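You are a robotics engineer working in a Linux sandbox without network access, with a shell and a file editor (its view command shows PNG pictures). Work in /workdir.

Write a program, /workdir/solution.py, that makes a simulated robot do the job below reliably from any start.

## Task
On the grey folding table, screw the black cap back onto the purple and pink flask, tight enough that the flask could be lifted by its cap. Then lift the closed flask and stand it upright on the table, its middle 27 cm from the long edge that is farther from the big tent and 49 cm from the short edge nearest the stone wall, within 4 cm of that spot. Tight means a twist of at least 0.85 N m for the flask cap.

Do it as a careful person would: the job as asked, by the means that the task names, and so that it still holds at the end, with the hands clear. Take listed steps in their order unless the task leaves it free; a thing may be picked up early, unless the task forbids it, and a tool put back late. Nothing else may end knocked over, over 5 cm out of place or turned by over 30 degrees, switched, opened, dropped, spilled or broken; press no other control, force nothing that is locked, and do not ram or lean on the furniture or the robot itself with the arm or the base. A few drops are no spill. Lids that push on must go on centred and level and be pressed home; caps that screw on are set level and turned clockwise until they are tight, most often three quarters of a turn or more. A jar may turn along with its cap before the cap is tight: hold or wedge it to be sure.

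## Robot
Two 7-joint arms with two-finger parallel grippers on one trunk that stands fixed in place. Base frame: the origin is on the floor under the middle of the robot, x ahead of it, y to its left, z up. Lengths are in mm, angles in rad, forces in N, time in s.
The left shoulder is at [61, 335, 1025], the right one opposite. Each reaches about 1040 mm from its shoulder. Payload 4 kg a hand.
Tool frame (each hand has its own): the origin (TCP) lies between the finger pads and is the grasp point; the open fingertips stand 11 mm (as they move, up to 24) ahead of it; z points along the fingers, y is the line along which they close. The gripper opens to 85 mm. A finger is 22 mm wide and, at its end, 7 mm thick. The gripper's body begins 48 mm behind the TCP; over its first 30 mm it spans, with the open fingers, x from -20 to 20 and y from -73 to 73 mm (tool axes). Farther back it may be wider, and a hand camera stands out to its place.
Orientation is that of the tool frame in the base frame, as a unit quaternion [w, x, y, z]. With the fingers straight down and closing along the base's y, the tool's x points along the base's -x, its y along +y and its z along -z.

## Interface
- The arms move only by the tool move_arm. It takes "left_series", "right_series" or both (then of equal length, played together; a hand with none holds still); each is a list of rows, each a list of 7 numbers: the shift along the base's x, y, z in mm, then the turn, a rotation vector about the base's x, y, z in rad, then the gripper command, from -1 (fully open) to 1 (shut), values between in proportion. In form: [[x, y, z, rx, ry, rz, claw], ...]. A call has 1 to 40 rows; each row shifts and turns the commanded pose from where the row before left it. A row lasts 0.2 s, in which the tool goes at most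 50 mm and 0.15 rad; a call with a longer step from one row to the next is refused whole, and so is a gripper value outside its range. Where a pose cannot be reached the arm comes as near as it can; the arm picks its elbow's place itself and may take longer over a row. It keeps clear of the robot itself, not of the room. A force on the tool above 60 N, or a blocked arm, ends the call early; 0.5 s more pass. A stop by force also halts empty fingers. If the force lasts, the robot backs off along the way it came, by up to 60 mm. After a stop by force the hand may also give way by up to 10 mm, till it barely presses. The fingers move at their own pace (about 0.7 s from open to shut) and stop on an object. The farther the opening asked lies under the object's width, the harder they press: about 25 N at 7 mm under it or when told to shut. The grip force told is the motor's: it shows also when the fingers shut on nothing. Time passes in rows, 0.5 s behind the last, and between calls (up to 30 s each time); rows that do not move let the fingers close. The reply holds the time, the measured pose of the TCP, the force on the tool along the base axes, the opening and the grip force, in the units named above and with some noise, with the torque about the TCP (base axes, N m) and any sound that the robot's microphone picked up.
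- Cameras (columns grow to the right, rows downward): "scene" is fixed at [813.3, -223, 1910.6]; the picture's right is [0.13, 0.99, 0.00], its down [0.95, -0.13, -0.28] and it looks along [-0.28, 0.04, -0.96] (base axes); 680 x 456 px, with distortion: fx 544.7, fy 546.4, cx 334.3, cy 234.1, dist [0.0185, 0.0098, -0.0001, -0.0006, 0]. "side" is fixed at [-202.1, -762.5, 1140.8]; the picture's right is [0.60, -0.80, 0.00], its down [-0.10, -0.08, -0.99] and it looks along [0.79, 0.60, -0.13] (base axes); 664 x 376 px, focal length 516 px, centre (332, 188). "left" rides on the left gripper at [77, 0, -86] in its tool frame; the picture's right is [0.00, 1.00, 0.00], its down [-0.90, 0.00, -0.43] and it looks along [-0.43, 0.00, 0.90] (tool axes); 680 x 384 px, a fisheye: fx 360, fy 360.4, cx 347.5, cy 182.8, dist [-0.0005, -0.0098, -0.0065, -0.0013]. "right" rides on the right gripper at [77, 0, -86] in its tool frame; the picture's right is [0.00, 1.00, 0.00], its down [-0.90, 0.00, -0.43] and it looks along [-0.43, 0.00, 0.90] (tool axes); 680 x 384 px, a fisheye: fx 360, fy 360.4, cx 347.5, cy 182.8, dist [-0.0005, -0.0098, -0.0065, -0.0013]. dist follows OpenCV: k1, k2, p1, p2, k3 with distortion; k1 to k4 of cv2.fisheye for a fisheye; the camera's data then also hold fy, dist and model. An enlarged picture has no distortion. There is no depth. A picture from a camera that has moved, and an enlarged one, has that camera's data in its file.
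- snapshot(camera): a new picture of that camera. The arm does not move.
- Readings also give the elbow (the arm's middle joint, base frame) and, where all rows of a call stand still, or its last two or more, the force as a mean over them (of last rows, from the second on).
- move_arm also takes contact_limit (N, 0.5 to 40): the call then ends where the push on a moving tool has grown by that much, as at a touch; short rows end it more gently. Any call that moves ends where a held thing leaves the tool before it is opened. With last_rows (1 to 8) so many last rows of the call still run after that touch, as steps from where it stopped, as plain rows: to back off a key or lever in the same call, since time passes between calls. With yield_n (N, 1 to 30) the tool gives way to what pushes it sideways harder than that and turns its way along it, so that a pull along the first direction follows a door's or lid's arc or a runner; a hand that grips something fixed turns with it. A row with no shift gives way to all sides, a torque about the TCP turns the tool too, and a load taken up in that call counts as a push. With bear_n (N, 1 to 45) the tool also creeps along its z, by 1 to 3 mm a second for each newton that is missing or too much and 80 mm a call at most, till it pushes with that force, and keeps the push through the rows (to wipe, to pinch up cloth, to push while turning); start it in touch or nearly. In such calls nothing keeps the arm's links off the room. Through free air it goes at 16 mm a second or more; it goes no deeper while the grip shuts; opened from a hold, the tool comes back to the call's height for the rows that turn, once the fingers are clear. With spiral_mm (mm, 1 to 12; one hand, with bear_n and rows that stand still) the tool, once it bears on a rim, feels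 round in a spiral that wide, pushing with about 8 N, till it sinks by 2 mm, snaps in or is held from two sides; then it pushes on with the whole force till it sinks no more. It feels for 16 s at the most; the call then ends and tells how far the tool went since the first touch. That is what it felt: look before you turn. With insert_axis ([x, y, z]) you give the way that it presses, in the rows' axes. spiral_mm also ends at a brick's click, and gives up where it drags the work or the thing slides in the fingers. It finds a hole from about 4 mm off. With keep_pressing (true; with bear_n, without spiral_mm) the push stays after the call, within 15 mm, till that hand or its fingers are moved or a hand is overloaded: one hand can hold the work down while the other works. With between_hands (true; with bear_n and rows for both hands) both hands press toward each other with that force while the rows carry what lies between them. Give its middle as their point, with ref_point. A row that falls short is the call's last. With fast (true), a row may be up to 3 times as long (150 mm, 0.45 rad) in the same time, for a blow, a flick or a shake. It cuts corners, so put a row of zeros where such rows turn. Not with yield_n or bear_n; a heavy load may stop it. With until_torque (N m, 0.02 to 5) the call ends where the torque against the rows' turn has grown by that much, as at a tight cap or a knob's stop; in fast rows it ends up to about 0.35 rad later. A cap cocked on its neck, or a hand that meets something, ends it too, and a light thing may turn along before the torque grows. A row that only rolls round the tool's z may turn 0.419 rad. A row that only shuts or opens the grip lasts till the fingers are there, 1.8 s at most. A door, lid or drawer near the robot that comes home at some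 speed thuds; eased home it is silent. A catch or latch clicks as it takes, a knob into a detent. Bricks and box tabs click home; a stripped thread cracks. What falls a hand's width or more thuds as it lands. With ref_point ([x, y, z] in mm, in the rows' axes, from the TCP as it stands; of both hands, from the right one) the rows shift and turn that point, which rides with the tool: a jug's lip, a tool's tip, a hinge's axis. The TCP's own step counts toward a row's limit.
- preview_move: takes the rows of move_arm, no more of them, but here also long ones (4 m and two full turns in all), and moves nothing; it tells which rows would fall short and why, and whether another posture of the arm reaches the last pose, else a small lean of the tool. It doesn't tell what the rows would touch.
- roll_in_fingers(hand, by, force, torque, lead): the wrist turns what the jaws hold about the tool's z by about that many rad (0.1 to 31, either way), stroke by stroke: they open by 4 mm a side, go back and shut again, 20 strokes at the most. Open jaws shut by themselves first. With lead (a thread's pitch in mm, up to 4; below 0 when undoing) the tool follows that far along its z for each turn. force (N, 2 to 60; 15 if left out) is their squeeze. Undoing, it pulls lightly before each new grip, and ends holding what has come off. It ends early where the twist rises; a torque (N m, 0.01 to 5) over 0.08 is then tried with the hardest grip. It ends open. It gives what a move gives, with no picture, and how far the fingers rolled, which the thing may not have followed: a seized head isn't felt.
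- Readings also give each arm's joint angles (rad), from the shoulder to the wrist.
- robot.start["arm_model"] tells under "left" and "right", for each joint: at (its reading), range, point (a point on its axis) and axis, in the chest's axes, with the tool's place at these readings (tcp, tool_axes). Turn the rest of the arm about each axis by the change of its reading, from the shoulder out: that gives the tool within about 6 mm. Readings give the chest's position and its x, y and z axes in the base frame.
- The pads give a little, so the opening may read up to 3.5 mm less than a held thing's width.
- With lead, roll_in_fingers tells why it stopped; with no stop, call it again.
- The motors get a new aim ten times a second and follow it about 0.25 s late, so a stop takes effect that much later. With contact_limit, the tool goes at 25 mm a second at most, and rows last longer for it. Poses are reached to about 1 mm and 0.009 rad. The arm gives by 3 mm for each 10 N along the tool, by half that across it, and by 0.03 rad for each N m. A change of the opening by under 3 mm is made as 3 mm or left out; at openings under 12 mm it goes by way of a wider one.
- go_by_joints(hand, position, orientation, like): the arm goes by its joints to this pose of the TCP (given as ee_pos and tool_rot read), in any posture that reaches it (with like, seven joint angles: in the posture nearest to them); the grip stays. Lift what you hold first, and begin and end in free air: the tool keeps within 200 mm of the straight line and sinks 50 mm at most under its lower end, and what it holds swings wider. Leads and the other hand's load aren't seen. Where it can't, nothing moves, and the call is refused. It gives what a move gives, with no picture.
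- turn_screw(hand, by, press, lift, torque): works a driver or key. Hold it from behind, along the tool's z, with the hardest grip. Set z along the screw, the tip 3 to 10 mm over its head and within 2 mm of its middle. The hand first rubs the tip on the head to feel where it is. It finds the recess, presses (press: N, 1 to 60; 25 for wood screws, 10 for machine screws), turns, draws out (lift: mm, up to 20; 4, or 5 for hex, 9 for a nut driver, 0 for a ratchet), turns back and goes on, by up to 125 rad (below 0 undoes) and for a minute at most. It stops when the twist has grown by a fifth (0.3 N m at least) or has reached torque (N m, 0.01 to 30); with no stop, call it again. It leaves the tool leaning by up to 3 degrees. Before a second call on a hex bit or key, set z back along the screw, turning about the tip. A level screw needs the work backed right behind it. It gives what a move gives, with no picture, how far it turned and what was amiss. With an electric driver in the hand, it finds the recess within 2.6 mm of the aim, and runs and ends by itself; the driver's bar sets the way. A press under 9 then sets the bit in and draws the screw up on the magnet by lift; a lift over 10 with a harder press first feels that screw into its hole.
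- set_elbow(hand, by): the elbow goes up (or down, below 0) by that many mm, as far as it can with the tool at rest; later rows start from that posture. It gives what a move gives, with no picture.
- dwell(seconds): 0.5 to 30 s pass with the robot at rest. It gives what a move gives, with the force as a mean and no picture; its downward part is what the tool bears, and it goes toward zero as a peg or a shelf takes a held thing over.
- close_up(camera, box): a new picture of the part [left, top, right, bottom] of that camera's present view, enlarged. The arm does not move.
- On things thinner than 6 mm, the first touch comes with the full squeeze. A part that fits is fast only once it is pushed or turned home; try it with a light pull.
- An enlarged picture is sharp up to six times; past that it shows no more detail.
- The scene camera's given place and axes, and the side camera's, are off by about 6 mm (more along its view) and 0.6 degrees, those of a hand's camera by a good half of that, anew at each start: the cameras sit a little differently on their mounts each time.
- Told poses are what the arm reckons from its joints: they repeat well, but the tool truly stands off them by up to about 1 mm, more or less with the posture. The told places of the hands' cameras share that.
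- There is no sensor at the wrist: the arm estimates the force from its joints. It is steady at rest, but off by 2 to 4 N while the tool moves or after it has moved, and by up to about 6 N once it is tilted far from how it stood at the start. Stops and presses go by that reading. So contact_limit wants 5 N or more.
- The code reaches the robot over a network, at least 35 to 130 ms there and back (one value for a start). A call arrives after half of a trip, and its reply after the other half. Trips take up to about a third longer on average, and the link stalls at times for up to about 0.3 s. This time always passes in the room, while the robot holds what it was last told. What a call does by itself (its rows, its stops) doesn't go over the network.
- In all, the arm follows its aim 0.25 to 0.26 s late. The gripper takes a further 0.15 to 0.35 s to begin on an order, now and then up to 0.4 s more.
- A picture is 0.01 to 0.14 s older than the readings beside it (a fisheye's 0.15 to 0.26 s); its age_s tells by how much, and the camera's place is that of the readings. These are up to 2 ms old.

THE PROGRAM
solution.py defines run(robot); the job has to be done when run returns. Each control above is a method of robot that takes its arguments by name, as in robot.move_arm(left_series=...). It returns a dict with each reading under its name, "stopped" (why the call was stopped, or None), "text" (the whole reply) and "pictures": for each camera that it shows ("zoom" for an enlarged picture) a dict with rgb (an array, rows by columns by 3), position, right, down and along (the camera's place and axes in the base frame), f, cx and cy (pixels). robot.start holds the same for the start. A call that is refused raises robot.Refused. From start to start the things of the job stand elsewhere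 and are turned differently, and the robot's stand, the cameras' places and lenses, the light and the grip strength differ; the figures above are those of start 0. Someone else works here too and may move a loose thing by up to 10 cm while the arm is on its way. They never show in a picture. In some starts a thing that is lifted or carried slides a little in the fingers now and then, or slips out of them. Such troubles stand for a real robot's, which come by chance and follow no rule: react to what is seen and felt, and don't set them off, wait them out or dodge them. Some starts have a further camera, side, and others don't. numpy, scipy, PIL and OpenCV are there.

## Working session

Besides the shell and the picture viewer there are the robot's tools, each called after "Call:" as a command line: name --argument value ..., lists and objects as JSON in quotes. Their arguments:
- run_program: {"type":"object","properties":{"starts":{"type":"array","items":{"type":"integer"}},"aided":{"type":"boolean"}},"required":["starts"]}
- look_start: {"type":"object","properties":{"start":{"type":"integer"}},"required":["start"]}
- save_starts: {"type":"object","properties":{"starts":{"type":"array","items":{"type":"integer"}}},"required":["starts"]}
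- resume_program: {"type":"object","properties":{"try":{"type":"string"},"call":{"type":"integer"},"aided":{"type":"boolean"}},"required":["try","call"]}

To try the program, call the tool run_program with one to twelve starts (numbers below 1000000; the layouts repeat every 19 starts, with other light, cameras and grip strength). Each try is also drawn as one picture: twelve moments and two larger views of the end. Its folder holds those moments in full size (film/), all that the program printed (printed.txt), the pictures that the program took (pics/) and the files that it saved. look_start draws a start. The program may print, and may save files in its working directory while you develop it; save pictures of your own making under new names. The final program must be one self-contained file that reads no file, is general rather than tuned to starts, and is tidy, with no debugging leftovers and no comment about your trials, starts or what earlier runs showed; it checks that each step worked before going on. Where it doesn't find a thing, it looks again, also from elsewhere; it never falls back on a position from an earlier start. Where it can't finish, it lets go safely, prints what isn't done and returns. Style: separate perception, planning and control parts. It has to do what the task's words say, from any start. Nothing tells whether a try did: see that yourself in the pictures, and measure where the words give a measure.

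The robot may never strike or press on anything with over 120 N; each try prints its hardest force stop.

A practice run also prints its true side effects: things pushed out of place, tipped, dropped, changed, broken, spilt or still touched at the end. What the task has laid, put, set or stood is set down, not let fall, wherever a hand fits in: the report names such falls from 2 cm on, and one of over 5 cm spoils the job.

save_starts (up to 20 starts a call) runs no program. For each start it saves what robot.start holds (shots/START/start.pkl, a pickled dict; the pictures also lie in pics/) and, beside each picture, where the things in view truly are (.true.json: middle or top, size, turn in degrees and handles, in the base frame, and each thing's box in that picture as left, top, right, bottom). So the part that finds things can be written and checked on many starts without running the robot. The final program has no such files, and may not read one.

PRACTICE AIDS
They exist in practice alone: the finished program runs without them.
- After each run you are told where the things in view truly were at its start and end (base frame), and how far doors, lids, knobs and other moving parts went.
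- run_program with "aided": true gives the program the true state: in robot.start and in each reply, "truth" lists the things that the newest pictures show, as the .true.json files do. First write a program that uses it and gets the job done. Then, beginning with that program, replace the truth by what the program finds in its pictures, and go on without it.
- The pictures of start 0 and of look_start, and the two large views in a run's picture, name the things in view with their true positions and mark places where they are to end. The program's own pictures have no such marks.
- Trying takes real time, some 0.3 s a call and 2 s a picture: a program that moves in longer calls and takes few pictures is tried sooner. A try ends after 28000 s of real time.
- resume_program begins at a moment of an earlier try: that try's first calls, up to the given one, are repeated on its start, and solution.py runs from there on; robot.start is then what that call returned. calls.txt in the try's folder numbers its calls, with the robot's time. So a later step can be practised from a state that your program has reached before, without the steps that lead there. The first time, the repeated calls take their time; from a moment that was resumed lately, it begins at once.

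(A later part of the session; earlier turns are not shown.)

```bash
cd /workdir/dev; cat src/24_cap.py src/30_plan.py
```

```text
# ---- The cap --------------------------------------------------------------------------

def cap_parts():
    """Convex parts of the cap: z along its axis from the open side, x toward its loop."""
    knot = np.vstack([ring(3.2, -3.5, 8), ring(3.2, 3.5, 8)])[:, [0, 2, 1]]
    bars = [np.vstack([knot + [a[0], 0, a[1]], knot + [b[0], 0, b[1]]])
            for a, b in zip(CAP_LOOP, CAP_LOOP[1:])]
    return [np.vstack([ring(CAP_RADIUS, 0), ring(CAP_RADIUS, CAP_HEIGHT)]), *bars]


CAP_PARTS = [part - CAP_HEIGHT / 2 * UP for part in cap_parts()]
UPRIGHT = (0.0, 0.0)
TOPPLED = [(1.57, 1.0), (1.57, -1.0), (2.11, 1.48), (2.11, -1.48), (2.5, np.pi)]


@dataclass
class Cap:
    """Upright, the yaw is where the loop points; toppled, it is where the top points."""
    middle: np.ndarray
    yaw: float
    tilt: float = 0.0
    roll: float = 0.0

    def parts(self):
        axes = turn(UP, self.yaw) @ turn((0, 1, 0), self.tilt) @ turn(UP, self.roll)
        return [self.middle + part @ axes.T for part in CAP_PARTS]


def resting_cap(place, yaw, rest=UPRIGHT, level=TABLE_HEIGHT):
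    """The cap as it rests on a level surface."""
    lowest = np.vstack(Cap(np.zeros(3), 0.0, *rest).parts())[:, 2].min()
    return Cap(np.r_[place[:2], level - lowest], yaw, *rest)


def dark_spots(view, table):
    """Places on the table that are dark with bright all round them, best first."""
    step = 4.0
    grid = table_grid(step) + 15 * UP
    pixels = view.project(grid)
    disc = cv2.getStructuringElement(cv2.MORPH_ELLIPSE, (7, 7)).astype(np.float32)
    inner = cv2.filter2D(view.sample(pixels), -1, disc / disc.sum())
    grey = view.sample(pixels, cv2.blur(view.rgb.min(axis=2).astype(np.float32), (3, 3)))
    around = [np.roll(grey, np.round(shift[:2] / step).astype(int), (0, 1))
              for shift in ring(46, 0, 16)]
    score = (np.sort(around, axis=0)[5] + 10) / (inner + 10)
    score *= view.shows(pixels, 8) & (table.margin(grid) > 20)
    score = cv2.GaussianBlur(score, (0, 0), 1.0)
    peaks = np.argwhere((score == cv2.dilate(score, np.ones((15, 15)))) & (score > 1.3))
    DEBUG['spots'] = np.array(sorted([score[tuple(p)] for p in peaks], reverse=True))
    return [grid[tuple(peak)] for peak in sorted(peaks, key=lambda p: -score[tuple(p)])]


def match_outline(view, edges, cap):
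    """Best shift of a cap's outline onto the edges, and the length of outline that it gains."""
    scale = view.scale_at(cap.middle)
    pixels, normals = view.outline(cap.parts(), 3 * scale)
    shifts = square_of_shifts(24 * scale, 33)
    support = np.einsum("spk,pk->sp", view.pick(pixels + shifts, edges), normals)
    gain = np.sum(support - 0.3, axis=1)
    return shifts[np.argmax(gain), 0], gain.max()


def polish_cap(view, cap):
    """Lays a cap closely on the edges; gives it with the mean support of its outline."""
    scale = view.scale_at(cap.middle)
    edges = view.edges(0.6 * scale)

    def moved(x):
        return replace(cap, middle=cap.middle + [x[0], x[1], 0], yaw=cap.yaw + x[2] / 30)

    def support(x):
        pixels, normals = view.outline(moved(x).parts(), scale)
        slope = np.column_stack([view.sample(pixels, edges[..., k]) for k in (0, 1)])
        return np.where(view.shows(pixels), np.sum(slope * normals, axis=1), 0.3)

    simplex = np.vstack([np.zeros(3), 1.5 * np.eye(3)])
    best = minimize(lambda x: -np.sum(support(x) - 0.3), simplex[0], method="Nelder-Mead",
                    options={"initial_simplex": simplex, "xatol": 0.1, "fatol": 1.0}).x
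    return moved(best), float(np.mean(support(best)))


def find_cap(views, point, rests, level=TABLE_HEIGHT):
    """The cap near a point in the resting pose that fits best; None if none fits."""
    views = [view for view in views if view.shows(view.project(point))]
    fields = [view.edges(1.3 * view.scale_at(point)) for view in views]
    if not views:
        return None
    caps = [resting_cap(point, yaw, rest, level)
            for rest in rests for yaw in np.linspace(-np.pi, np.pi, 36, endpoint=False)]
    matches = [[match_outline(*seen, cap) for seen in zip(views, fields)] for cap in caps]
    cap, match = max(zip(caps, matches), key=lambda pair: sum(gain for _, gain in pair[1]))
    DEBUG['gains'] = np.array([sum(g for _, g in m) for m in matches]).reshape(len(rests), -1).max(1)
    view, (shift, _) = max(zip(views, match), key=lambda pair: pair[1][1])
    middle = view.on_level(view.project(cap.middle) + shift, cap.middle[2])
    if middle is None:
        return None
    cap, support = polish_cap(view, replace(cap, middle=middle))
    DEBUG['support'] = round(support, 2)
    return cap if support > 0.52 else None


def held_rim_shift(view, base, axes, direction):
    """How far along a direction the held cap is from the place that its base should have.

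    Goes by the arc of its lower rim that faces the camera; None if that doesn't stand out.
    """
    angles = np.linspace(-0.6, 0.6, 41)[:, None]
    outward = np.cos(angles) * axes[:, 0] + np.sin(angles) * axes[:, 1]
    shifts = np.arange(-14, 14, 0.1)
    arcs = base + CAP_RADIUS * outward + shifts[:, None, None] * direction
    outside = view.sample(view.project(arcs + 0.7 * outward))
    inside = view.sample(view.project(arcs - 0.7 * outward))
    contrast = np.mean((outside - inside) / (outside + inside + 20), axis=1)
    DEBUG['rim'] = contrast.max()
    return shifts[np.argmax(contrast)] if contrast.max() > 0.1 else None


# ======================================================================================
# Planning
# ======================================================================================

SHOULDER = {"left": np.array([61.0, 335.0, 1025.0]), "right": np.array([61.0, -335.0, 1025.0])}
WRIST_BEHIND_TCP = 309.0
WRIST_NEAREST, WRIST_FARTHEST = 300.0, 715.0
LEAN_RANGE = (-0.5, 1.15)
SIDE_LEAN = np.pi / 2 - 0.1

# Balls (x, y, z, radius, in tool axes) that enclose the open hand, its camera and the wrist
HAND_BALLS = np.array([(0, side * y, z, radius) for side in (-1, 1)
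                       for y, z, radius in [(46, 4, 15), (50, -22, 20), (52, -58, 27)]]
                      + [(0, 0, -80, 38), (0, 0, -120, 42), (77, 0, -95, 35), (50, 0, -125, 35)]
                      + [(0, 0, -z, 52) for z in range(170, 380, 45)], float)

TRAVEL_HEIGHT = TABLE_HEIGHT + 320
CAP_BELOW_TCP = 23.5
FLASK_BELOW_TCP = 98.0
FLASK_AZIMUTH = 0.9
SEATING_AZIMUTH = 2.2
CAP_STANDOFFS = (130, 65)
FLASK_STANDOFFS = (160, 75)

# Places picked for the arms' reach: where the cap is put on, where the cap waits for
# that, and where the flask may wait while the cap is fetched
WORK_SPOT = np.array([650.0, 100.0, TABLE_HEIGHT])
CAP_SPOTS = [np.array([x, y, TABLE_HEIGHT]) for x, y in [(680, 300), (660, 380), (690, 250)]]
FLASK_SPOTS = [np.array([x, y, TABLE_HEIGHT])
               for x, y in [(680, -280), (820, -280), (620, -150), (900, -100), (850, 100)]]

# Hand poses from which the cameras overlook the table
LOOKOUTS = {
    "left": [np.array(pose) for pose in [(600, 120, 1100, 0, 0.85), (590, 320, 1080, 0, 0.7),
                                         (640, 0, 1120, -0.5, 1.0), (560, 400, 1100, 0.3, 0.6),
                                         (720, 250, 1100, 0, 1.1)]],
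    "right": [np.array(pose) for pose in [(560, -380, 1120, 0.5, 1.0), (600, -240, 1100, 0.2, 0.7),
                                          (700, -380, 1100, 0.9, 1.1), (560, -200, 1120, 0.7, 1.0),
                                          (600, -420, 1100, 0, 0.8)]]}
READY_POSTURE = {"left": [0.9, 0.2, 0.4, 1.8, 0.7, 0.5, -1.1],
                 "right": [-0.8, 0.1, -0.3, 2.0, 1.9, -0.9, -1.3]}


@dataclass
class Scene:
    table: Table
    flask: np.ndarray
    cap: Cap
    cap_on_flask: bool = False


@dataclass
class Transfer:
    """A hand takes a thing at one pose, lifts it and puts it down at another."""
    hand: str
    take: np.ndarray
    put: np.ndarray
    lift: float

    def carry(self):
        return [raised(self.take, self.lift), raised(self.put, self.lift)]


def wrist_offset(hand, pose):
    return backed(pose, WRIST_BEHIND_TCP)[:3] - SHOULDER[hand]


def in_reach(hand, poses):
    return all(WRIST_NEAREST - 1 < np.linalg.norm(wrist_offset(hand, pose)) < WRIST_FARTHEST
               for pose in poses)


def overhead(hand, pose):
    """The pose at travel height, moved toward or from the shoulder as far as reach asks."""
    high = raised(pose, TRAVEL_HEIGHT - pose[2])
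    offset = wrist_offset(hand, high)
    out = np.hypot(*offset[:2])
    allowed = np.clip(out, WRIST_NEAREST, np.sqrt((WRIST_FARTHEST - 15) ** 2 - offset[2] ** 2))
    return high + np.r_[(allowed / out - 1) * offset[:2], 0, 0, 0]


def route(hand, start, goal):
    """Poses that lead to a goal: directly if it is near, else over the top of all things."""
    if gap(start, goal) < 120 and abs(start[3] - goal[3]) < 0.7:
        return [goal]
    return [overhead(hand, pose) for pose in (start, goal) if pose[2] < TRAVEL_HEIGHT] + [goal]


def along_path(poses, count=8):
    return np.vstack([np.linspace(a, b, count) for a, b in zip(poses, poses[1:])])


def hand_clearance(poses, foot, radius, height):
    """Least distance between the hand on a path and an upright cylinder."""
    middles = np.array([pose[:3] + HAND_BALLS[:, :3] @ tool_axes(*pose[3:]).T
                        for pose in along_path(poses)]) - foot
    beside = np.maximum(np.linalg.norm(middles[..., :2], axis=-1) - radius, 0)
    above = np.maximum(middles[..., 2] - height, 0)
    return np.min(np.hypot(beside, above) - HAND_BALLS[:, 3])


def clears_flask(poses, foot):
    return hand_clearance(poses, foot, FLASK_RADIUS, FLASK_HEIGHT) > 15


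def passes_by(start, end, obstacle, distance):
    """Whether a straight way keeps its distance from a point, or at least comes no nearer."""
    nearest = min(gap(point, obstacle) for point in np.linspace(start[:3], end[:3], 30))
    return nearest > min(distance, gap(start, obstacle) - 1)


def cap_grip(middle, azimuth, lean):
    """The pose that has the cap between the fingertips, with these just clear of the table."""
    lowest = TABLE_HEIGHT + 2.5 + 10 * np.cos(lean) + 11 * abs(np.sin(lean))
    return backed(pose_at([*middle[:2], max(middle[2], lowest)], azimuth, lean), 11)


def upright_cap_ways(cap, toward):
    """(cost, azimuth, lean, lean at the end) of the grips that keep off the loop."""
    for azimuth, lean in product(toward + np.arange(-1.2, 1.3, 0.1), (0.5, 0.25, 0.75, 1.0)):
        off_loop = abs(wrap(2 * (azimuth - cap.yaw))) / 2
        loop_is_ahead = np.cos(azimuth - cap.yaw) > 0
        if off_loop < (0.9 if loop_is_ahead or lean < 0.3 else 0.55):
            yield 0.5 * (azimuth - toward) ** 2 + off_loop ** 2 + abs(lean - 0.5), azimuth, lean, lean


def toppled_cap_ways(cap, toward):
    """The same for a toppled cap: the hand changes its lean so as to right it."""
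    for sign, lean in product((1, -1), np.linspace(*LEAN_RANGE, 9)):
        azimuth = toward + wrap(cap.yaw + (sign < 0) * np.pi - toward)
        end_lean = np.clip(lean + sign * cap.tilt, *LEAN_RANGE)
        tilt_left = cap.tilt - abs(end_lean - lean)
        yield max(tilt_left, 0.3) + 0.1 * abs(lean), azimuth, lean, end_lean


def cap_transfers(scene, hand, start, standoff):
    """Ways of standing the cap on a waiting spot, best first, each with its whole path."""
    cap = scene.cap
    toward = bearing(cap.middle - SHOULDER[hand])
    ways = (toppled_cap_ways if cap.tilt else upright_cap_ways)(cap, toward)
    for _, azimuth, lean, end_lean in sorted(ways):
        take = cap_grip(cap.middle, azimuth, lean)
        entry = [start, *route(hand, start, backed(take, standoff)), take]
        if not (in_reach(hand, entry[1:]) and clears_flask(entry, scene.flask)):
            continue
        for spot, swing in product(CAP_SPOTS, (0, -1.2, 1.2)):
            put = cap_grip(spot, bearing(spot - SHOULDER[hand]) + swing, end_lean)
            transfer = Transfer(hand, take, put, 55 if cap.tilt else 20)
            rest = [take, *transfer.carry(), put, overhead(hand, put)]
            if (scene.table.margin(spot) > 80 and in_reach(hand, rest)
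                    and clears_flask(rest, scene.flask) and passes_by(take, put, scene.flask, 100)):
                yield transfer, entry[1:] + rest[1:]
                break


def lifting_grip(cap):
    """The grip from straight above, with the loop between the fingers."""
    azimuth = (cap.yaw - SEATING_AZIMUTH) % np.pi + SEATING_AZIMUTH - np.pi
    return cap_grip(cap.middle, azimuth, 0.0)


def over_mouth(mouth, height):
    """The pose that holds the cap's open side at a height over the flask's mouth."""
    return pose_at(mouth + (CAP_BELOW_TCP + height) * UP, SEATING_AZIMUTH, 0.0)


def lifting_path(grip, mouth):
    turned = raised(grip, FLASK_HEIGHT + 30) + [0, 0, 0, (SEATING_AZIMUTH - grip[3]) * 0.6, 0]
    return [grip, turned, over_mouth(mouth, 30)]


def cap_is_handy(cap):
    """Whether the left hand can lift the cap from straight above onto the work spot."""
    path = lifting_path(lifting_grip(cap), WORK_SPOT + FLASK_HEIGHT * UP)
    return (not cap.tilt and cap.middle[1] > WORK_SPOT[1] + 110 and in_reach("left", path)
            and clears_flask(path[:2], WORK_SPOT))


def flask_grip(foot, azimuth):
    return pose_at(foot + FLASK_BELOW_TCP * UP, azimuth, SIDE_LEAN)


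def flask_transfers(scene, spots, start, standoff):
    """Ways of carrying the flask to one of some spots, best first, each with its whole path."""
    cap_foot = np.r_[scene.cap.middle[:2], TABLE_HEIGHT]
    azimuths = sorted(np.arange(-0.3, 1.9, 0.15), key=lambda a: abs(a - FLASK_AZIMUTH))
    for spot, azimuth in product(spots, azimuths):
        take = flask_grip(scene.flask, azimuth)
        entry = [start, *route("right", start, backed(take, standoff))]
        if not (in_reach("right", [*entry[1:], take]) and clears_flask(entry, scene.flask)):
            continue
        for end_azimuth in azimuths:
            transfer = Transfer("right", take, flask_grip(spot, end_azimuth), 25)
            path = [*entry, take, *transfer.carry(), transfer.put,
                    backed(transfer.put, FLASK_STANDOFFS[0])]
            clear = scene.cap_on_flask or (passes_by(take, spot, cap_foot, 100)
                                           and hand_clearance(path, cap_foot, 45, 56) > 3)
            if scene.table.margin(spot) > 80 and in_reach("right", path[1:]) and clear:
                yield transfer, path[1:]
                break


def parking_spots(scene):
    """Spots for the flask from which it doesn't hinder fetching the cap."""
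    return [spot for spot in FLASK_SPOTS if gap(spot, scene.flask) > 50
            and any(any(cap_transfers(replace(scene, flask=spot), hand, LOOKOUTS[hand][0],
                                      CAP_STANDOFFS[0])) for hand in SHOULDER)]
```

```bash
cd /workdir/dev; cat src/40_control.py src/50_job.py; cat build.sh debug_tail.py lib.py
```

```text
# ======================================================================================
# Control
# ======================================================================================

ROW_SECONDS = 0.2
MOST_ROWS = 40
LAST_JOINT_END = 2.95


class Setback(Exception):
    """A step didn't work; the job may go on after a fresh look."""


class Link:
    """Calls the robot and keeps its latest readings."""

    def __init__(self, robot):
        self.robot = robot
        self.readings = dict(robot.start)
        self.at_rest = False

    def call(self, control, **arguments):
        try:
            reply = getattr(self.robot, control)(**arguments)
        except self.robot.Refused as refusal:
            raise Setback(f"{control} was refused: {refusal}") from refusal
        self.readings.update(reply)
        return reply

    def drive(self, control, **arguments):
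        self.at_rest = False
        return self.call(control, **arguments)

    def settle(self):
        if not self.at_rest:
            self.call("dwell", seconds=0.5)
            self.at_rest = True


class Arm:
    def __init__(self, link, name):
        self.link, self.name = link, name
        self.claw = -1.0
        self.azimuth = 0.0
        self.mount = None
        self.lens = None

    def read(self, key):
        return self.link.readings[f"{self.name}_{key}"]

    @property
    def position(self):
        return np.array(self.read("ee_pos"), float)

    @property
    def axes(self):
        return Rotation.from_quat(np.roll(self.read("tool_rot"), -1)).as_matrix()

    @property
    def pose(self):
        axes = self.axes
        self.azimuth += wrap(np.arctan2(axes[0, 1], -axes[1, 1]) - self.azimuth)
        return pose_at(self.position, self.azimuth, np.arctan2(axes[2, 0], -axes[2, 2]))

    @property
    def room_to_turn(self):
        """How far the wrist can still turn clockwise."""
        return LAST_JOINT_END - self.read("joint angles")[6]

    def holds(self, width):
        return self.claw > 0 and -5 < self.read("opening") - width < 3

    # ---- Moving

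    def rows_through(self, poses):
        position, axes, rows = self.position, self.axes, []
        for pose in poses:
            next_axes = tool_axes(*pose[3:])
            twist = Rotation.from_matrix(next_axes @ axes.T).as_rotvec()
            rows.append(np.r_[pose[:3] - position, twist, self.claw].tolist())
            position, axes = pose[:3], next_axes
        return rows

    def play(self, rows, **options):
        """Runs rows; gives the reason why they were stopped, or None."""
        self.azimuth = self.pose[3] + sum(row[5] for row in rows) / 2
        return self.link.drive("move_arm", **{f"{self.name}_series": rows}, **options)["stopped"]

    def can_follow(self, path):
        rows = self.rows_through(along_path([self.pose, *path], 4)[1:][:MOST_ROWS])
        reply = self.link.call("preview_move", **{f"{self.name}_series": rows})
        return f"{self.name} hand would fall short" not in reply

    def move(self, *path, speed=200.0, touch=None):
        """Goes smoothly through poses. With a touch force, tells whether it met something."""
        poses = np.array([self.pose, *path])
        legs = np.diff(poses, axis=0)
        seconds = np.maximum(np.linalg.norm(legs[:, :3], axis=1) / speed,
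                             np.linalg.norm(legs[:, 3:], axis=1) / 0.65)
        marks = np.r_[0, np.cumsum(seconds + 1e-6)]
        count = int(marks[-1] / ROW_SECONDS)
        pace = np.r_[0.33, 0.67, np.ones(count), 0.67, 0.33] if count else np.ones(1)
        steps = np.column_stack([np.interp(np.cumsum(pace) / pace.sum() * marks[-1], marks, column)
                                 for column in poses.T])
        options = {"contact_limit": touch} if touch else {}
        for first in range(0, len(steps), MOST_ROWS):
            stopped = self.play(self.rows_through(steps[first:first + MOST_ROWS]), **options)
            if stopped and touch and "left the tool" not in stopped:
                return True
            if stopped:
                raise Setback(f"the {self.name} hand was stopped: {stopped}")
        miss = self.pose - poses[-1]
        if np.linalg.norm(miss[:3]) > 10 or np.linalg.norm(miss[3:]) > 0.1:
            raise Setback(f"the {self.name} hand fell short of its aim")
        return False

    def travel(self, goal):
        if not np.allclose(self.pose, goal, atol=[3, 3, 3, 0.03, 0.03]):
            self.move(*route(self.name, self.pose, goal))

    def take_posture(self, pose, posture):
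        quaternion = np.roll(Rotation.from_matrix(tool_axes(*pose[3:])).as_quat(), 1)
        self.link.drive("go_by_joints", hand=self.name, position=pose[:3].tolist(),
                        orientation=quaternion.tolist(), like=posture)
        self.azimuth = pose[3]

    def lower(self, expected):
        """Goes down till what it holds rests on something, about at the expected height."""
        for _ in range(3):
            height = self.position[2]
            met = self.move(raised(self.pose, expected - 5 - height), speed=25, touch=6)
            if not met or self.position[2] < expected + 3 or height - self.position[2] < 3:
                return

    def turn_clockwise(self, angle, **options):
        count = min(MOST_ROWS, int(np.ceil(abs(angle) / 0.12)))
        step = float(np.clip(angle / count, -0.12, 0.12))
        return self.play([[0, 0, 0, 0, 0, -step, self.claw]] * count, **options)

    def stay(self, **options):
        return self.play([[0, 0, 0, 0, 0, 0, self.claw]] * 2, **options)

    def open(self):
        if self.claw > -1:
            self.claw = -1.0
            self.stay()

    def shut_on(self, width, thing):
        self.claw = 1.0
        self.stay()
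        if not self.holds(width):
            raise Setback(f"the {self.name} hand didn't get hold of the {thing}")

    # ---- Looking

    def picture(self, box=None):
        self.link.settle()
        if box is None:
            return self.link.call("snapshot", camera=self.name)["pictures"][self.name]
        return self.link.call("close_up", camera=self.name, box=box)["pictures"]["zoom"]

    def box_around(self, point, radius):
        """The part of the camera's picture that shows a ball; None if it lies outside."""
        local = (point - self.position) @ self.axes
        middle, half = self.lens.project(local), radius * self.lens.scale_at(local)
        box = np.clip([middle - half, middle + half], 0, self.lens.size - 1)
        return box.ravel().astype(int).tolist() if self.lens.shows(middle, 8) else None

    def look(self, at=None, radius=75.0):
        """A view from the hand's camera, enlarged round a point if one is given and in sight."""
        picture = self.picture(None if at is None else self.box_around(at, radius))
        mount = np.zeros(4) if self.mount is None else self.mount
        return hand_view(picture, self.position, self.axes, self.read("opening"), mount)

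    def calibrate(self):
        """Measures the camera's mount on the open fingers, once that is possible."""
        if self.lens is None:
            self.lens = View(self.picture())
            self.lens.position = (self.lens.position - self.position) @ self.axes
            self.lens.axes = self.lens.axes @ self.axes
        if self.mount is None:
            view = View(self.picture(self.box_around(self.position + 10 * self.axes[:, 0], 58)))
            self.mount = measure_mount(view, self.position, self.axes, self.read("opening"))
            DEBUG['log']('mount', self.name, self.mount)


# ======================================================================================
# The job
# ======================================================================================

TWIST_AIM = 1.45 * TIGHT_TWIST
TWIST_PER_RAD = 4.5
LEAST_TURN = 2.5
LIFT_HEIGHT = 58.0


class Job:
    def __init__(self, robot):
        self.link = Link(robot)
        self.left, self.right = Arm(self.link, "left"), Arm(self.link, "right")
        self.scene = Scene(None, None, None)
        self.turned = 0.0
        self.cap_tight = False
        self.flask_placed = False

    # ---- Looking about

    def get_ready(self):
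        for arm in (self.right, self.left):
            arm.take_posture(LOOKOUTS[arm.name][0], READY_POSTURE[arm.name])

    def overviews(self):
        """Both hands' views from where they are, then from one pair of lookouts after another."""
        for poses in [(), *zip(LOOKOUTS["right"][::-1], LOOKOUTS["left"][::-1])]:
            for arm, pose in zip((self.right, self.left), poses):
                arm.travel(pose)
            self.right.calibrate()
            self.left.calibrate()
            yield [self.right.look(), self.left.look()]

    def survey(self):
        """Finds the table, the flask and, unless it is known to be on the flask, the cap."""
        scene, all_views, flask = self.scene, [], None
        for views in self.overviews():
            all_views += views
            scene.table = scene.table or find_table(all_views)
            flask = next((foot for foot in map(find_flask, views) if foot is not None), flask)
            DEBUG['log']('survey', scene.table, DEBUG.get('table'), flask, DEBUG.get('flask'))
            if scene.table is None or flask is None:
                continue
            scene.flask = flask
            if scene.cap_on_flask or self.search_cap(views):
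                return
        missing = "table" if scene.table is None else "standing flask" if flask is None else "cap"
        raise Setback(f"the {missing} wasn't found")

    def search_cap(self, views):
        scene = self.scene
        for view in views[::-1]:
            for spot in dark_spots(without_flask(view, scene.flask), scene.table)[:3]:
                close_ups = [without_flask(arm.look(spot), scene.flask)
                             for arm in (self.left, self.right)]
                scene.cap = find_cap(close_ups, spot, [UPRIGHT, *TOPPLED])
                DEBUG['log']('search', spot, DEBUG.get('spots'), scene.cap, DEBUG.get('gains'), DEBUG.get('support'))
                if scene.cap:
                    return True
        return False

    def look_at_cap(self, arm):
        known = self.scene.cap
        seen = find_cap([arm.look(known.middle)], known.middle, [UPRIGHT, *TOPPLED])
        DEBUG['log']('cap', seen, DEBUG.get('gains'), DEBUG.get('support'))
        if seen is None:
            raise Setback("the cap isn't where it was")
        self.scene.cap = seen
        return seen.middle - known.middle

    def look_at_flask(self):
        seen = find_flask(self.right.look())
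        DEBUG['log']('flask', seen, DEBUG.get('flask'))
        if seen is None:
            raise Setback("the flask isn't seen standing where it was")
        shift, self.scene.flask = seen - self.scene.flask, seen
        return shift

    # ---- Carrying

    @staticmethod
    def first_workable(arm, transfers):
        return next((transfer for transfer, path in islice(transfers, 12) if arm.can_follow(path)),
                    None)

    def plan_cap(self, arm, standoff):
        return self.first_workable(arm, cap_transfers(self.scene, arm.name, arm.pose, standoff))

    def plan_flask(self, spots, standoff):
        transfers = flask_transfers(self.scene, spots, self.right.pose, standoff)
        transfer = self.first_workable(self.right, transfers)
        if transfer is None:
            raise Setback("there is no clear way to carry the flask")
        return transfer

    def grip_cap(self, arm, grip):
        arm.move(backed(grip, 18))
        if arm.move(grip, speed=40, touch=10) and np.linalg.norm(arm.position - grip[:3]) > 3:
            raise Setback("the fingers met something on their way round the cap")
        arm.shut_on(2 * CAP_RADIUS, "cap")

    def fetch_cap(self, arm):
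        """Stands the cap where the left hand can take it from straight above."""
        for standoff in CAP_STANDOFFS:
            transfer = self.plan_cap(arm, standoff)
            if transfer is None:
                raise Setback("there is no clear way to fetch the cap")
            *way, near = route(arm.name, arm.pose, backed(transfer.take, standoff))
            if way:
                arm.move(*way)
                self.check_flask_stayed()
            arm.move(near)
            shift = self.look_at_cap(arm)
        if np.linalg.norm(shift) > 12:
            raise Setback("the cap has moved")
        transfer.take[:2] += shift[:2]
        self.grip_cap(arm, transfer.take)
        arm.move(*transfer.carry(), speed=140)
        arm.lower(transfer.put[2])
        arm.open()
        self.withdraw()

    def check_flask_stayed(self):
        for arm in (self.right, self.left):
            seen = find_flask(arm.look())
            if seen is not None:
                if gap(seen, self.scene.flask) > 15:
                    raise Setback("the flask has moved")
                return

    def take_flask(self, spots):
        """Grips the flask in a way that lets it be carried to one of the spots."""
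        arm = self.right
        far, near = FLASK_STANDOFFS
        for standoff in (far, far, far, near):
            transfer = self.plan_flask(spots, standoff)
            if np.linalg.norm(arm.position - backed(transfer.take, standoff)[:3]) > 25:
                arm.travel(backed(transfer.take, standoff))
                shift = self.look_at_flask()
        if np.linalg.norm(shift) > 12:
            raise Setback("the flask has moved")
        transfer.take[:3] += shift
        arm.move(backed(transfer.take, near - 10), transfer.take, speed=90)
        arm.shut_on(2 * FLASK_RADIUS, "flask")
        return transfer

    def carry_flask(self, transfer, lift):
        """Lifts, carries and sets down the flask; tells whether it stayed put in the fingers."""
        arm = self.right
        arm.move(raised(transfer.take, lift), speed=70)
        arm.move(raised(transfer.put, transfer.lift), speed=110)
        arm.lower(transfer.put[2])
        slide = arm.position[2] - transfer.put[2]
        arm.open()
        self.scene.flask = np.r_[arm.position[:2], TABLE_HEIGHT]
        return slide < 12

    def bring_cap_near(self):
        while_left = 6
        for _ in range(while_left):
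            if self.scene.cap_on_flask or cap_is_handy(self.scene.cap):
                return
            arm = next((arm for arm in (self.left, self.right)
                        if self.plan_cap(arm, CAP_STANDOFFS[0])), None)
            if arm is not self.left:
                self.left.travel(LOOKOUTS["left"][3])
            if arm:
                self.fetch_cap(arm)
            else:
                transfer = self.take_flask(parking_spots(self.scene))
                self.carry_flask(transfer, transfer.lift)
                self.withdraw()
            self.survey()
        raise Setback("the cap couldn't be stood within reach")

    def hold_flask_for_capping(self):
        arm = self.right
        transfer = self.take_flask([WORK_SPOT])
        if gap(self.scene.flask, WORK_SPOT) > 20:
            self.carry_flask(transfer, transfer.lift)
            self.look_at_flask()
            if gap(self.scene.flask, WORK_SPOT) > 20:
                raise Setback("the flask didn't arrive on the work spot")
            arm.move(flask_grip(self.scene.flask, arm.pose[3]), speed=60)
            arm.shut_on(2 * FLASK_RADIUS, "flask")

    # ---- Putting the cap on

    def look_at_mouth(self):
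        top = self.scene.flask + FLASK_HEIGHT * UP
        for height in (15, 45):
            self.left.travel(over_mouth(top, height))
            mouth = find_mouth(self.left.look(top, 55), self.scene.flask)
            DEBUG['log']('mouth', mouth, DEBUG.get('mouth'))
            if mouth is not None:
                return mouth
        raise Setback("the flask's open mouth isn't seen")

    def held_cap_shift(self, base, direction):
        """How far the cap's base is from a place in the tool, along one of the tool's axes."""
        arm = self.left
        view = arm.look(arm.position + arm.axes @ base, 50)
        shift = held_rim_shift(view, arm.position + arm.axes @ base, arm.axes, arm.axes[:, direction])
        DEBUG['log']('held', direction, shift, DEBUG.get('rim'))
        return shift or 0.0

    def seat_cap(self):
        """Lifts the cap onto the flask's neck and leaves it there, sunk onto the thread."""
        arm = self.left
        mouth = self.look_at_mouth()
        for standoff in (CAP_STANDOFFS[0], CAP_STANDOFFS[1]):
            arm.travel(backed(lifting_grip(self.scene.cap), standoff))
            shift = self.look_at_cap(arm)
            if not cap_is_handy(self.scene.cap):
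                raise Setback("the cap is no longer within reach")
        self.grip_cap(arm, cap_grip(self.scene.cap.middle, arm.pose[3], 0.0))
        grip = arm.pose
        base = np.array([0, 0, grip[2] - TABLE_HEIGHT])
        base[0] = self.held_cap_shift(base, 0)
        aim = mouth - base[0] * heading(SEATING_AZIMUTH)
        arm.move(*lifting_path(grip, aim)[1:], over_mouth(aim, 16), speed=220)
        for offset in ([0, 0, 0], [3, 0, 0], [-3, 0, 0], [0, 3, 0], [0, -3, 0]):
            if self.sink_cap(aim + offset, base):
                self.scene.cap_on_flask = True
                middle = arm.position + arm.axes @ base
                arm.open()
                return middle
            arm.move(over_mouth(aim, 16), speed=60)
        arm.move(*lifting_path(grip, aim)[:0:-1], raised(grip, 20))
        arm.lower(grip[2])
        raise Setback("the cap didn't go over the neck")

    def sink_cap(self, aim, base):
        arm = self.left
        if gap(arm.position, aim) > 0.6:
            arm.move(over_mouth(aim, 16), speed=60)
        arm.move(over_mouth(aim, -CAP_SINKS - 4), speed=20, touch=7)
        sunk_below = aim[2] - 0.6 * CAP_SINKS + base[2]
        if arm.position[2] > sunk_below:
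            sunk_below += max(0.0, self.held_cap_shift(base, 2))
        if arm.position[2] > sunk_below:
            arm.stay(bear_n=8, spiral_mm=5)
        if not arm.holds(2 * CAP_RADIUS):
            raise Setback("the cap has slipped from the fingers")
        return arm.position[2] < sunk_below

    # ---- Screwing it down

    def twists(self):
        """The twist about the flask's axis as each hand feels it."""
        self.link.settle()
        return np.array([self.left.read("moment")[2], -self.right.read("moment")[2]])

    def grip_seated_cap(self, middle, azimuth):
        arm = self.left
        sunk = CAP_SINKS + THREAD_PITCH * min(self.turned / (2 * np.pi), 1.0)
        grip = pose_at([*middle[:2], TABLE_HEIGHT + FLASK_HEIGHT - sunk + CAP_BELOW_TCP], azimuth, 0)
        if abs(azimuth - arm.pose[3]) > 0.2:
            arm.move(raised(arm.pose, 55), raised(grip, 55), raised(grip, 15))
        arm.move(grip, speed=40, touch=10)
        arm.shut_on(2 * CAP_RADIUS, "cap")

    def turn_stroke(self):
        """Turns the held cap till it is tight or the wrist is at its end, then lets go.

        Gives the twist that it ended with.
        """
        arm = self.left
        zero, start, twist, slack = self.twists(), arm.pose[3], 0.0, np.inf
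        while twist < TWIST_AIM and arm.room_to_turn > 0.1:
            if slack > 0.5:
                if arm.turn_clockwise(arm.room_to_turn, bear_n=8, until_torque=0.4):
                    slack = 0.0
            else:
                step = np.clip((TWIST_AIM + 0.05 - twist) / TWIST_PER_RAD, 0.03, 0.12)
                arm.turn_clockwise(step)
                slack += step if twist < 0.25 else 0.0
            felt = self.twists()
            twist = max(np.mean(felt - zero), np.max(felt - zero) - 0.3)
            DEBUG['log']('twist', felt - zero, start - arm.pose[3], arm.position)
        self.turned += start - arm.pose[3]
        felt = self.twists()
        arm.open()
        DEBUG['log']('released', felt - self.twists(), self.turned)
        return min(twist, np.mean(felt - self.twists()))

    def screw_cap_down(self, middle):
        arm = self.left
        azimuth = arm.pose[3]
        for _ in range(8):
            self.grip_seated_cap(middle, azimuth)
            twist = self.turn_stroke()
            if twist > 1.2 * TIGHT_TWIST:
                self.cap_tight = True
                return
            middle = arm.position
            azimuth = arm.pose[3] + (np.pi if arm.room_to_turn < 1 else 0)
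        raise Setback("the cap doesn't get tight")

    # ---- The steps of the task

    def close_flask(self):
        self.survey()
        self.bring_cap_near()
        self.left.travel(LOOKOUTS["left"][1])
        self.hold_flask_for_capping()
        self.screw_cap_down(self.seat_cap())
        self.left.travel(LOOKOUTS["left"][3])

    def place_flask(self):
        arm = self.right
        spot = self.scene.table.point(FROM_LONG_EDGE, FROM_SHORT_EDGE)
        if arm.holds(2 * FLASK_RADIUS):
            arm.open()
            arm.move(backed(arm.pose, FLASK_STANDOFFS[0]), speed=100)
            self.look_at_flask()
        else:
            self.survey()
        set_down = self.carry_flask(self.take_flask([spot]), LIFT_HEIGHT)
        arm.move(backed(arm.pose, FLASK_STANDOFFS[0]), speed=100)
        self.look_at_flask()
        if not set_down:
            raise Setback("the flask slid in the fingers before it was set down")
        if gap(self.scene.flask, spot) > SPOT_TOLERANCE / 2:
            raise Setback("the flask stands off its spot")
        self.flask_placed = True

    def withdraw(self):
        """Sets down what the hands hold, lets go and takes them out of the way."""
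        left, right = self.left, self.right
        if left.holds(2 * CAP_RADIUS) and not self.scene.cap_on_flask:
            left.lower(cap_grip(np.zeros(3), 0, left.pose[4])[2])
        left.open()
        if left.position[2] < TRAVEL_HEIGHT + 20:
            left.move(raised(left.pose, 60), *route("left", left.pose, LOOKOUTS["left"][1]))
        if right.holds(2 * FLASK_RADIUS):
            right.lower(TABLE_HEIGHT + FLASK_BELOW_TCP)
        right.open()
        if self.scene.flask is not None and gap(right.position, self.scene.flask) < 100:
            right.move(backed(right.pose, 110), speed=100)
        right.travel(LOOKOUTS["right"][0])

    def persist(self, step, is_done, attempts):
        for _ in range(attempts):
            if is_done():
                break
            try:
                step()
            except Setback as setback:
                print(f"Setback: {setback}.")
                self.withdraw()
        return is_done()


def run(robot):
    job = Job(robot)
    try:
        job.get_ready()
        if job.persist(job.close_flask, lambda: job.cap_tight, 8):
            job.persist(job.place_flask, lambda: job.flask_placed, 5)
        job.withdraw()
    except Setback as setback:
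        print(f"Stopped: {setback}.")
    if not job.cap_tight:
        print("Not done: the cap isn't screwed tight and the flask isn't on its spot.")
    elif not job.flask_placed:
        print("Not done: the cap is tight, but the flask isn't on its spot.")
    else:
        print("Done: the cap is tight and the flask stands on its spot.")
#!/bin/bash
cd /workdir/dev
if [ "$1" = final ]; then cat src/*.py | grep -v DEBUG > ../solution.py; else cat src/*.py debug_tail.py $2 > ../solution.py; fi
python -m py_compile ../solution.py && wc -l ../solution.py; rm -rf ../__pycache__


# ---- development logging
import json as _json, traceback as _tb
np.set_printoptions(precision=2, suppress=True, linewidth=200, legacy='1.25')
_LOG = open('log.txt', 'w')
def _log(*a): print(*a, file=_LOG, flush=True)
DEBUG = {'log': lambda *a: _log('   >', *a)}
class _Spy:
    def __init__(s, robot):
        s.r = robot; s.start = robot.start; s.Refused = robot.Refused; s.n = 0; s.st = dict(robot.start)
    def __getattr__(s, name):
        def call(**kw):
            r = getattr(s.r, name)(**kw); s.n += 1; s.st.update(r)
            hand = kw.get('hand') or kw.get('camera') or ('left' if 'left_series' in kw else 'right' if 'right_series' in kw else None)
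            extra = [l[:150] for l in r['text'].split('\n') if not l.startswith(('clock', 'left_', 'right_', 'chest')) and 'joints allow' not in l]
            tr = [(t['centre'], t['yaw'], t['tilt']) for t in r.get('truth', []) if 'flask' in t['name']]
            opts = {k: v for k, v in kw.items() if k in ('contact_limit', 'bear_n', 'spiral_mm', 'until_torque')}
            if name == 'preview_move': _log(f'#{s.n} preview', hand, *extra)
            elif hand:
                g = lambda k: s.st[hand + '_' + k]
                R = Rotation.from_quat(np.roll(g('tool_rot'), -1)).as_matrix()
                if name in ('snapshot', 'close_up'):
                    p = list(r['pictures'].values())[0]; f = f'v{s.n:03d}_{hand}'
                    cv2.imwrite(f + '.png', p['rgb'][:, :, ::-1])
                    meta = {k: (v.tolist() if hasattr(v, 'tolist') else v) for k, v in p.items() if k != 'rgb'}
                    meta.update(tcp=g('ee_pos'), rot=R.tolist(), opening=g('opening'), hand=hand, truth=r.get('truth', []))
                    _json.dump(meta, open(f + '.json', 'w')); _log(f'#{s.n} {name}', hand, kw.get('box', ''), tr)
                else:
                    _log(f"#{s.n} t={s.st['clock']} {name} {hand[0]}", np.r_[g('ee_pos'), np.arctan2(R[0, 1], -R[1, 1]), np.arctan2(R[2, 0], -R[2, 2])], 'F', g('force'), 'Mz', g('moment')[2], 'op', g('opening'), 'q7', g('joint angles')[6], opts or '', tr or '', *extra)
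            elif extra: _log(f'#{s.n} {name}', *extra) if any('heard' in e for e in extra) else None
            return r
        return call
_run = run
_print = print
def print(*a, **k):
    if not k: _log('PRINT', *a)
    _print(*a, **k)
def run(robot):
    spy = _Spy(robot)
    try: _run(spy)
    except Exception: print(_tb.format_exc()[-700:])
    print('clock', spy.st['clock'])
import glob,json,sys,numpy as np,cv2,pickle,os
DEBUG={}
for f in sorted(glob.glob('/workdir/dev/src/[0123]*.py')): exec(compile(open(f).read(),f,'exec'))
np.set_printoptions(precision=2,suppress=True,linewidth=170)
def loadv(png):
    p=json.load(open(png[:-4]+'.json')); p['rgb']=cv2.imread(png)[:,:,::-1].copy(); return p
def pics(run,tag): return sorted(glob.glob(f'/workdir/runs/{run}/v*_{tag}.png'))
def tru(p,name):
    l=[t for t in p['truth'] if t['name']==name]; return l[0] if l else None
RUNS=[f'011_start{s}' for s in (1,2,3,5,6,7,9,11,13,14,17,18)]
_m={}
def mount_of(run,hand):
    if (run,hand) not in _m:
        p=loadv(pics(run,hand[0]+'cal')[0]); _m[run,hand]=measure_mount(View(p),np.array(p['tcp']),np.array(p['rot']),p['opening'])
    return _m[run,hand]
def cview(f):
    p=loadv(f); run=f.split('/')[-2]
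    return hand_view(p,np.array(p['tcp']),np.array(p['rot']),p['opening'],mount_of(run,p['hand'])),p
def draw(v,parts,pix=None,crop=None,s=2):
    im=cv2.resize((255*(v.rgb[:,:,::-1]/255.)**0.7).astype(np.uint8),None,fx=s,fy=s)
    H=v.hulls(parts)
    for h in H: cv2.polylines(im,[np.round(h*s+(s-1)/2).astype(np.int32)],True,(0,255,255),1)
    if pix is not None:
        for u in pix: cv2.circle(im,tuple(np.round(u*s+(s-1)/2).astype(int)),1,(0,0,255),-1)
    a=np.vstack(H)*s; c=(a.min(0)+a.max(0))/2; r=(a.max(0)-a.min(0)).max()*0.62
    return cv2.getRectSubPix(im,(int(2*r),int(2*r)),(float(c[0]),float(c[1])))
```

```bash
cd /workdir/runs; ls; ls 012_start20 | head -30; grep -n "twist\|released" 012_start20/log.txt | cut -c1-110 | head -70
```

```text
002_start14
003_start0
004_start15
005_start15
006_start15
007_start15
008_start10
008_start12
008_start16
009_start16
010_start10
011_start1
011_start11
011_start13
011_start14
011_start17
011_start18
011_start2
011_start3
011_start5
011_start6
011_start7
011_start9
012_start19
012_start20
012_start25
012_start26
calls.txt
film
film.png
log.txt
pics
printed.txt
solution.py
v004_right.json
v004_right.png
v005_right.json
v005_right.png
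v006_left.json
v006_left.png
v007_left.json
v007_left.png
v008_right.json
v008_right.png
v009_left.json
v009_left.png
v010_left.json
v010_left.png
v011_right.json
v011_right.png
v016_right.json
v016_right.png
v022_right.json
v022_right.png
v032_right.json
v032_right.png
v033_left.json
108:   > twist [-0.58 -0.24] 4.346303255769671 [650.6 104.  943.9]
110:   > twist [0.72 1.  ] 4.425016283959012 [650.8 103.6 943.9]
112:   > twist [0.84 0.93] 4.515409310810702 [650.9 103.6 943.8]
114:   > twist [0.52 0.74] 4.614973697862437 [650.6 104.1 943.9]
116:   > twist [0.1  0.47] 4.742128413549359 [651.3 104.2 943.7]
118:   > twist [0.93 1.15] 4.839670427348512 [651.1 103.9 943.8]
120:   > twist [0.97 1.14] 4.893497632273062 [650.9 104.2 943.8]
122:   > twist [0.8  0.97] 4.948392747886668 [650.6 103.8 943.7]
124:   > twist [0.65 0.66] 5.039861996723912 [651.3 103.6 943.9]
126:   > twist [0.25 0.25] 5.170894903495627 [650.7 102.8 943.8]
128:   > twist [0.66 0.79] 5.285158685533839 [650.7 102.9 943.7]
130:   > twist [0.9  0.95] 5.397127630065692 [650.7 103.  943.8]
132:   > twist [0.63 0.64] 5.479198589446253 [651.1 103.7 943.6]
134:   > twist [0.34 0.15] 5.60575974072796 [650.5 103.7 943.7]
136:   > twist [0.39 0.35] 5.727389650650398 [650.7 104.7 944.1]
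138:   > released [0.44 0.26] 5.727389650650398
143:   > twist [-0.14 -0.45] 0.02667510407617002 [650.  103.5 944.2]
145:   > twist [1.03 1.03] 0.11304568688259276 [651.7 103.7 944.2]
147:   > twist [0.91 0.87] 0.16690246055081004 [651.  103.  944.2]
149:   > twist [0.71 0.81] 0.26117649023566925 [651.  103.7 944.1]
151:   > twist [0.4  0.14] 0.38713980208645915 [651.4 103.5 944.1]
153:   > twist [0.65 0.3 ] 0.5035311262175403 [651.2 103.6 944.1]
155:   > twist [0.83 0.85] 0.6091140418946194 [650.8 103.4 944.1]
157:   > twist [0.71 0.9 ] 0.714794798006546 [651.2 103.5 944.1]
159:   > twist [0.45 0.3 ] 0.8329511252744851 [650.7 102.7 944. ]
161:   > twist [0.82 0.73] 0.9517393096822279 [650.4 103.1 944.2]
163:   > twist [1.11 0.95] 1.0467321389026432 [651.  103.3 944.3]
165:   > twist [0.85 0.79] 1.109042836759564 [650.9 103.7 944.4]
167:   > twist [0.63 0.41] 1.217963633699115 [650.9 103.3 944.3]
169:   > twist [0.48 0.16] 1.3496932210971053 [650.9 103.4 944.3]
171:   > twist [0.85 0.82] 1.4493493054123117 [651.  103.8 944.5]
173:   > twist [1.12 0.87] 1.5481879519507453 [650.9 103.5 944.2]
175:   > twist [1.03 0.8 ] 1.6130878561958526 [650.5 103.6 944.2]
177:   > twist [0.55 0.42] 1.703663521754884 [650.9 103.9 944.6]
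179:   > twist [ 0.22 -0.22] 1.8361615648296166 [651.  103.7 944.5]
181:   > twist [1.06 0.96] 1.9283351511080822 [651.4 104.3 944.4]
183:   > twist [1.04 0.7 ] 1.9911052168165675 [651.9 104.  944.1]
185:   > twist [0.8  0.46] 2.0828837117172116 [651.7 103.9 943.9]
187:   > twist [0.89 0.8 ] 2.212606531136626 [650.8 103.4 944.2]
189:   > twist [0.69 0.36] 2.311578502245792 [650.6 102.8 944.4]
191:   > twist [ 0.16 -0.15] 2.44807818118447 [650.9 102.9 944.5]
193:   > twist [0.98 0.77] 2.542829050766335 [651.7 102.8 944.3]
195:   > twist [1.09 0.92] 2.6270679981433194 [652.3 102.8 944.4]
197:   > twist [1.03 0.54] 2.697211522601544 [653.2 102.7 944.5]
199:   > twist [1.19 1.05] 2.7971942887361294 [653.1 102.5 944.6]
201:   > twist [1.2  0.96] 2.841218359143703 [652.4 101.7 944.9]
203:   > twist [1.11 0.94] 2.8872648751780536 [651.9 101.3 944.8]
205:   > twist [0.88 0.82] 2.9415609218279988 [652.2 101.1 944.9]
207:   > twist [0.62 0.33] 3.052503717824956 [651.8 100.5 944.9]
209:   > twist [0.48 0.06] 3.1722533281020686 [652.2 101.1 945. ]
211:   > released [0.49 0.21] 8.899642978752468
216:   > twist [-0.09 -0.17] 0.026263638374427523 [652.4  97.7 944.3]
218:   > twist [1.07 0.92] 0.11115435605181939 [652.6  97.5 944.3]
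220:   > twist [0.91 0.65] 0.1776660350783527 [652.1  96.9 944.4]
222:   > twist [1.02 0.97] 0.2896307880305156 [652.   97.2 944.5]
224:   > twist [0.69 0.67] 0.3624678469750659 [652.2  96.9 944.6]
226:   > twist [0.52 0.68] 0.4833371697548717 [651.7  96.9 944.6]
228:   > twist [1.38 1.16] 0.5817711987736751 [651.6  96.2 944.6]
230:   > released [1.22 1.01] 9.481414177526142
```

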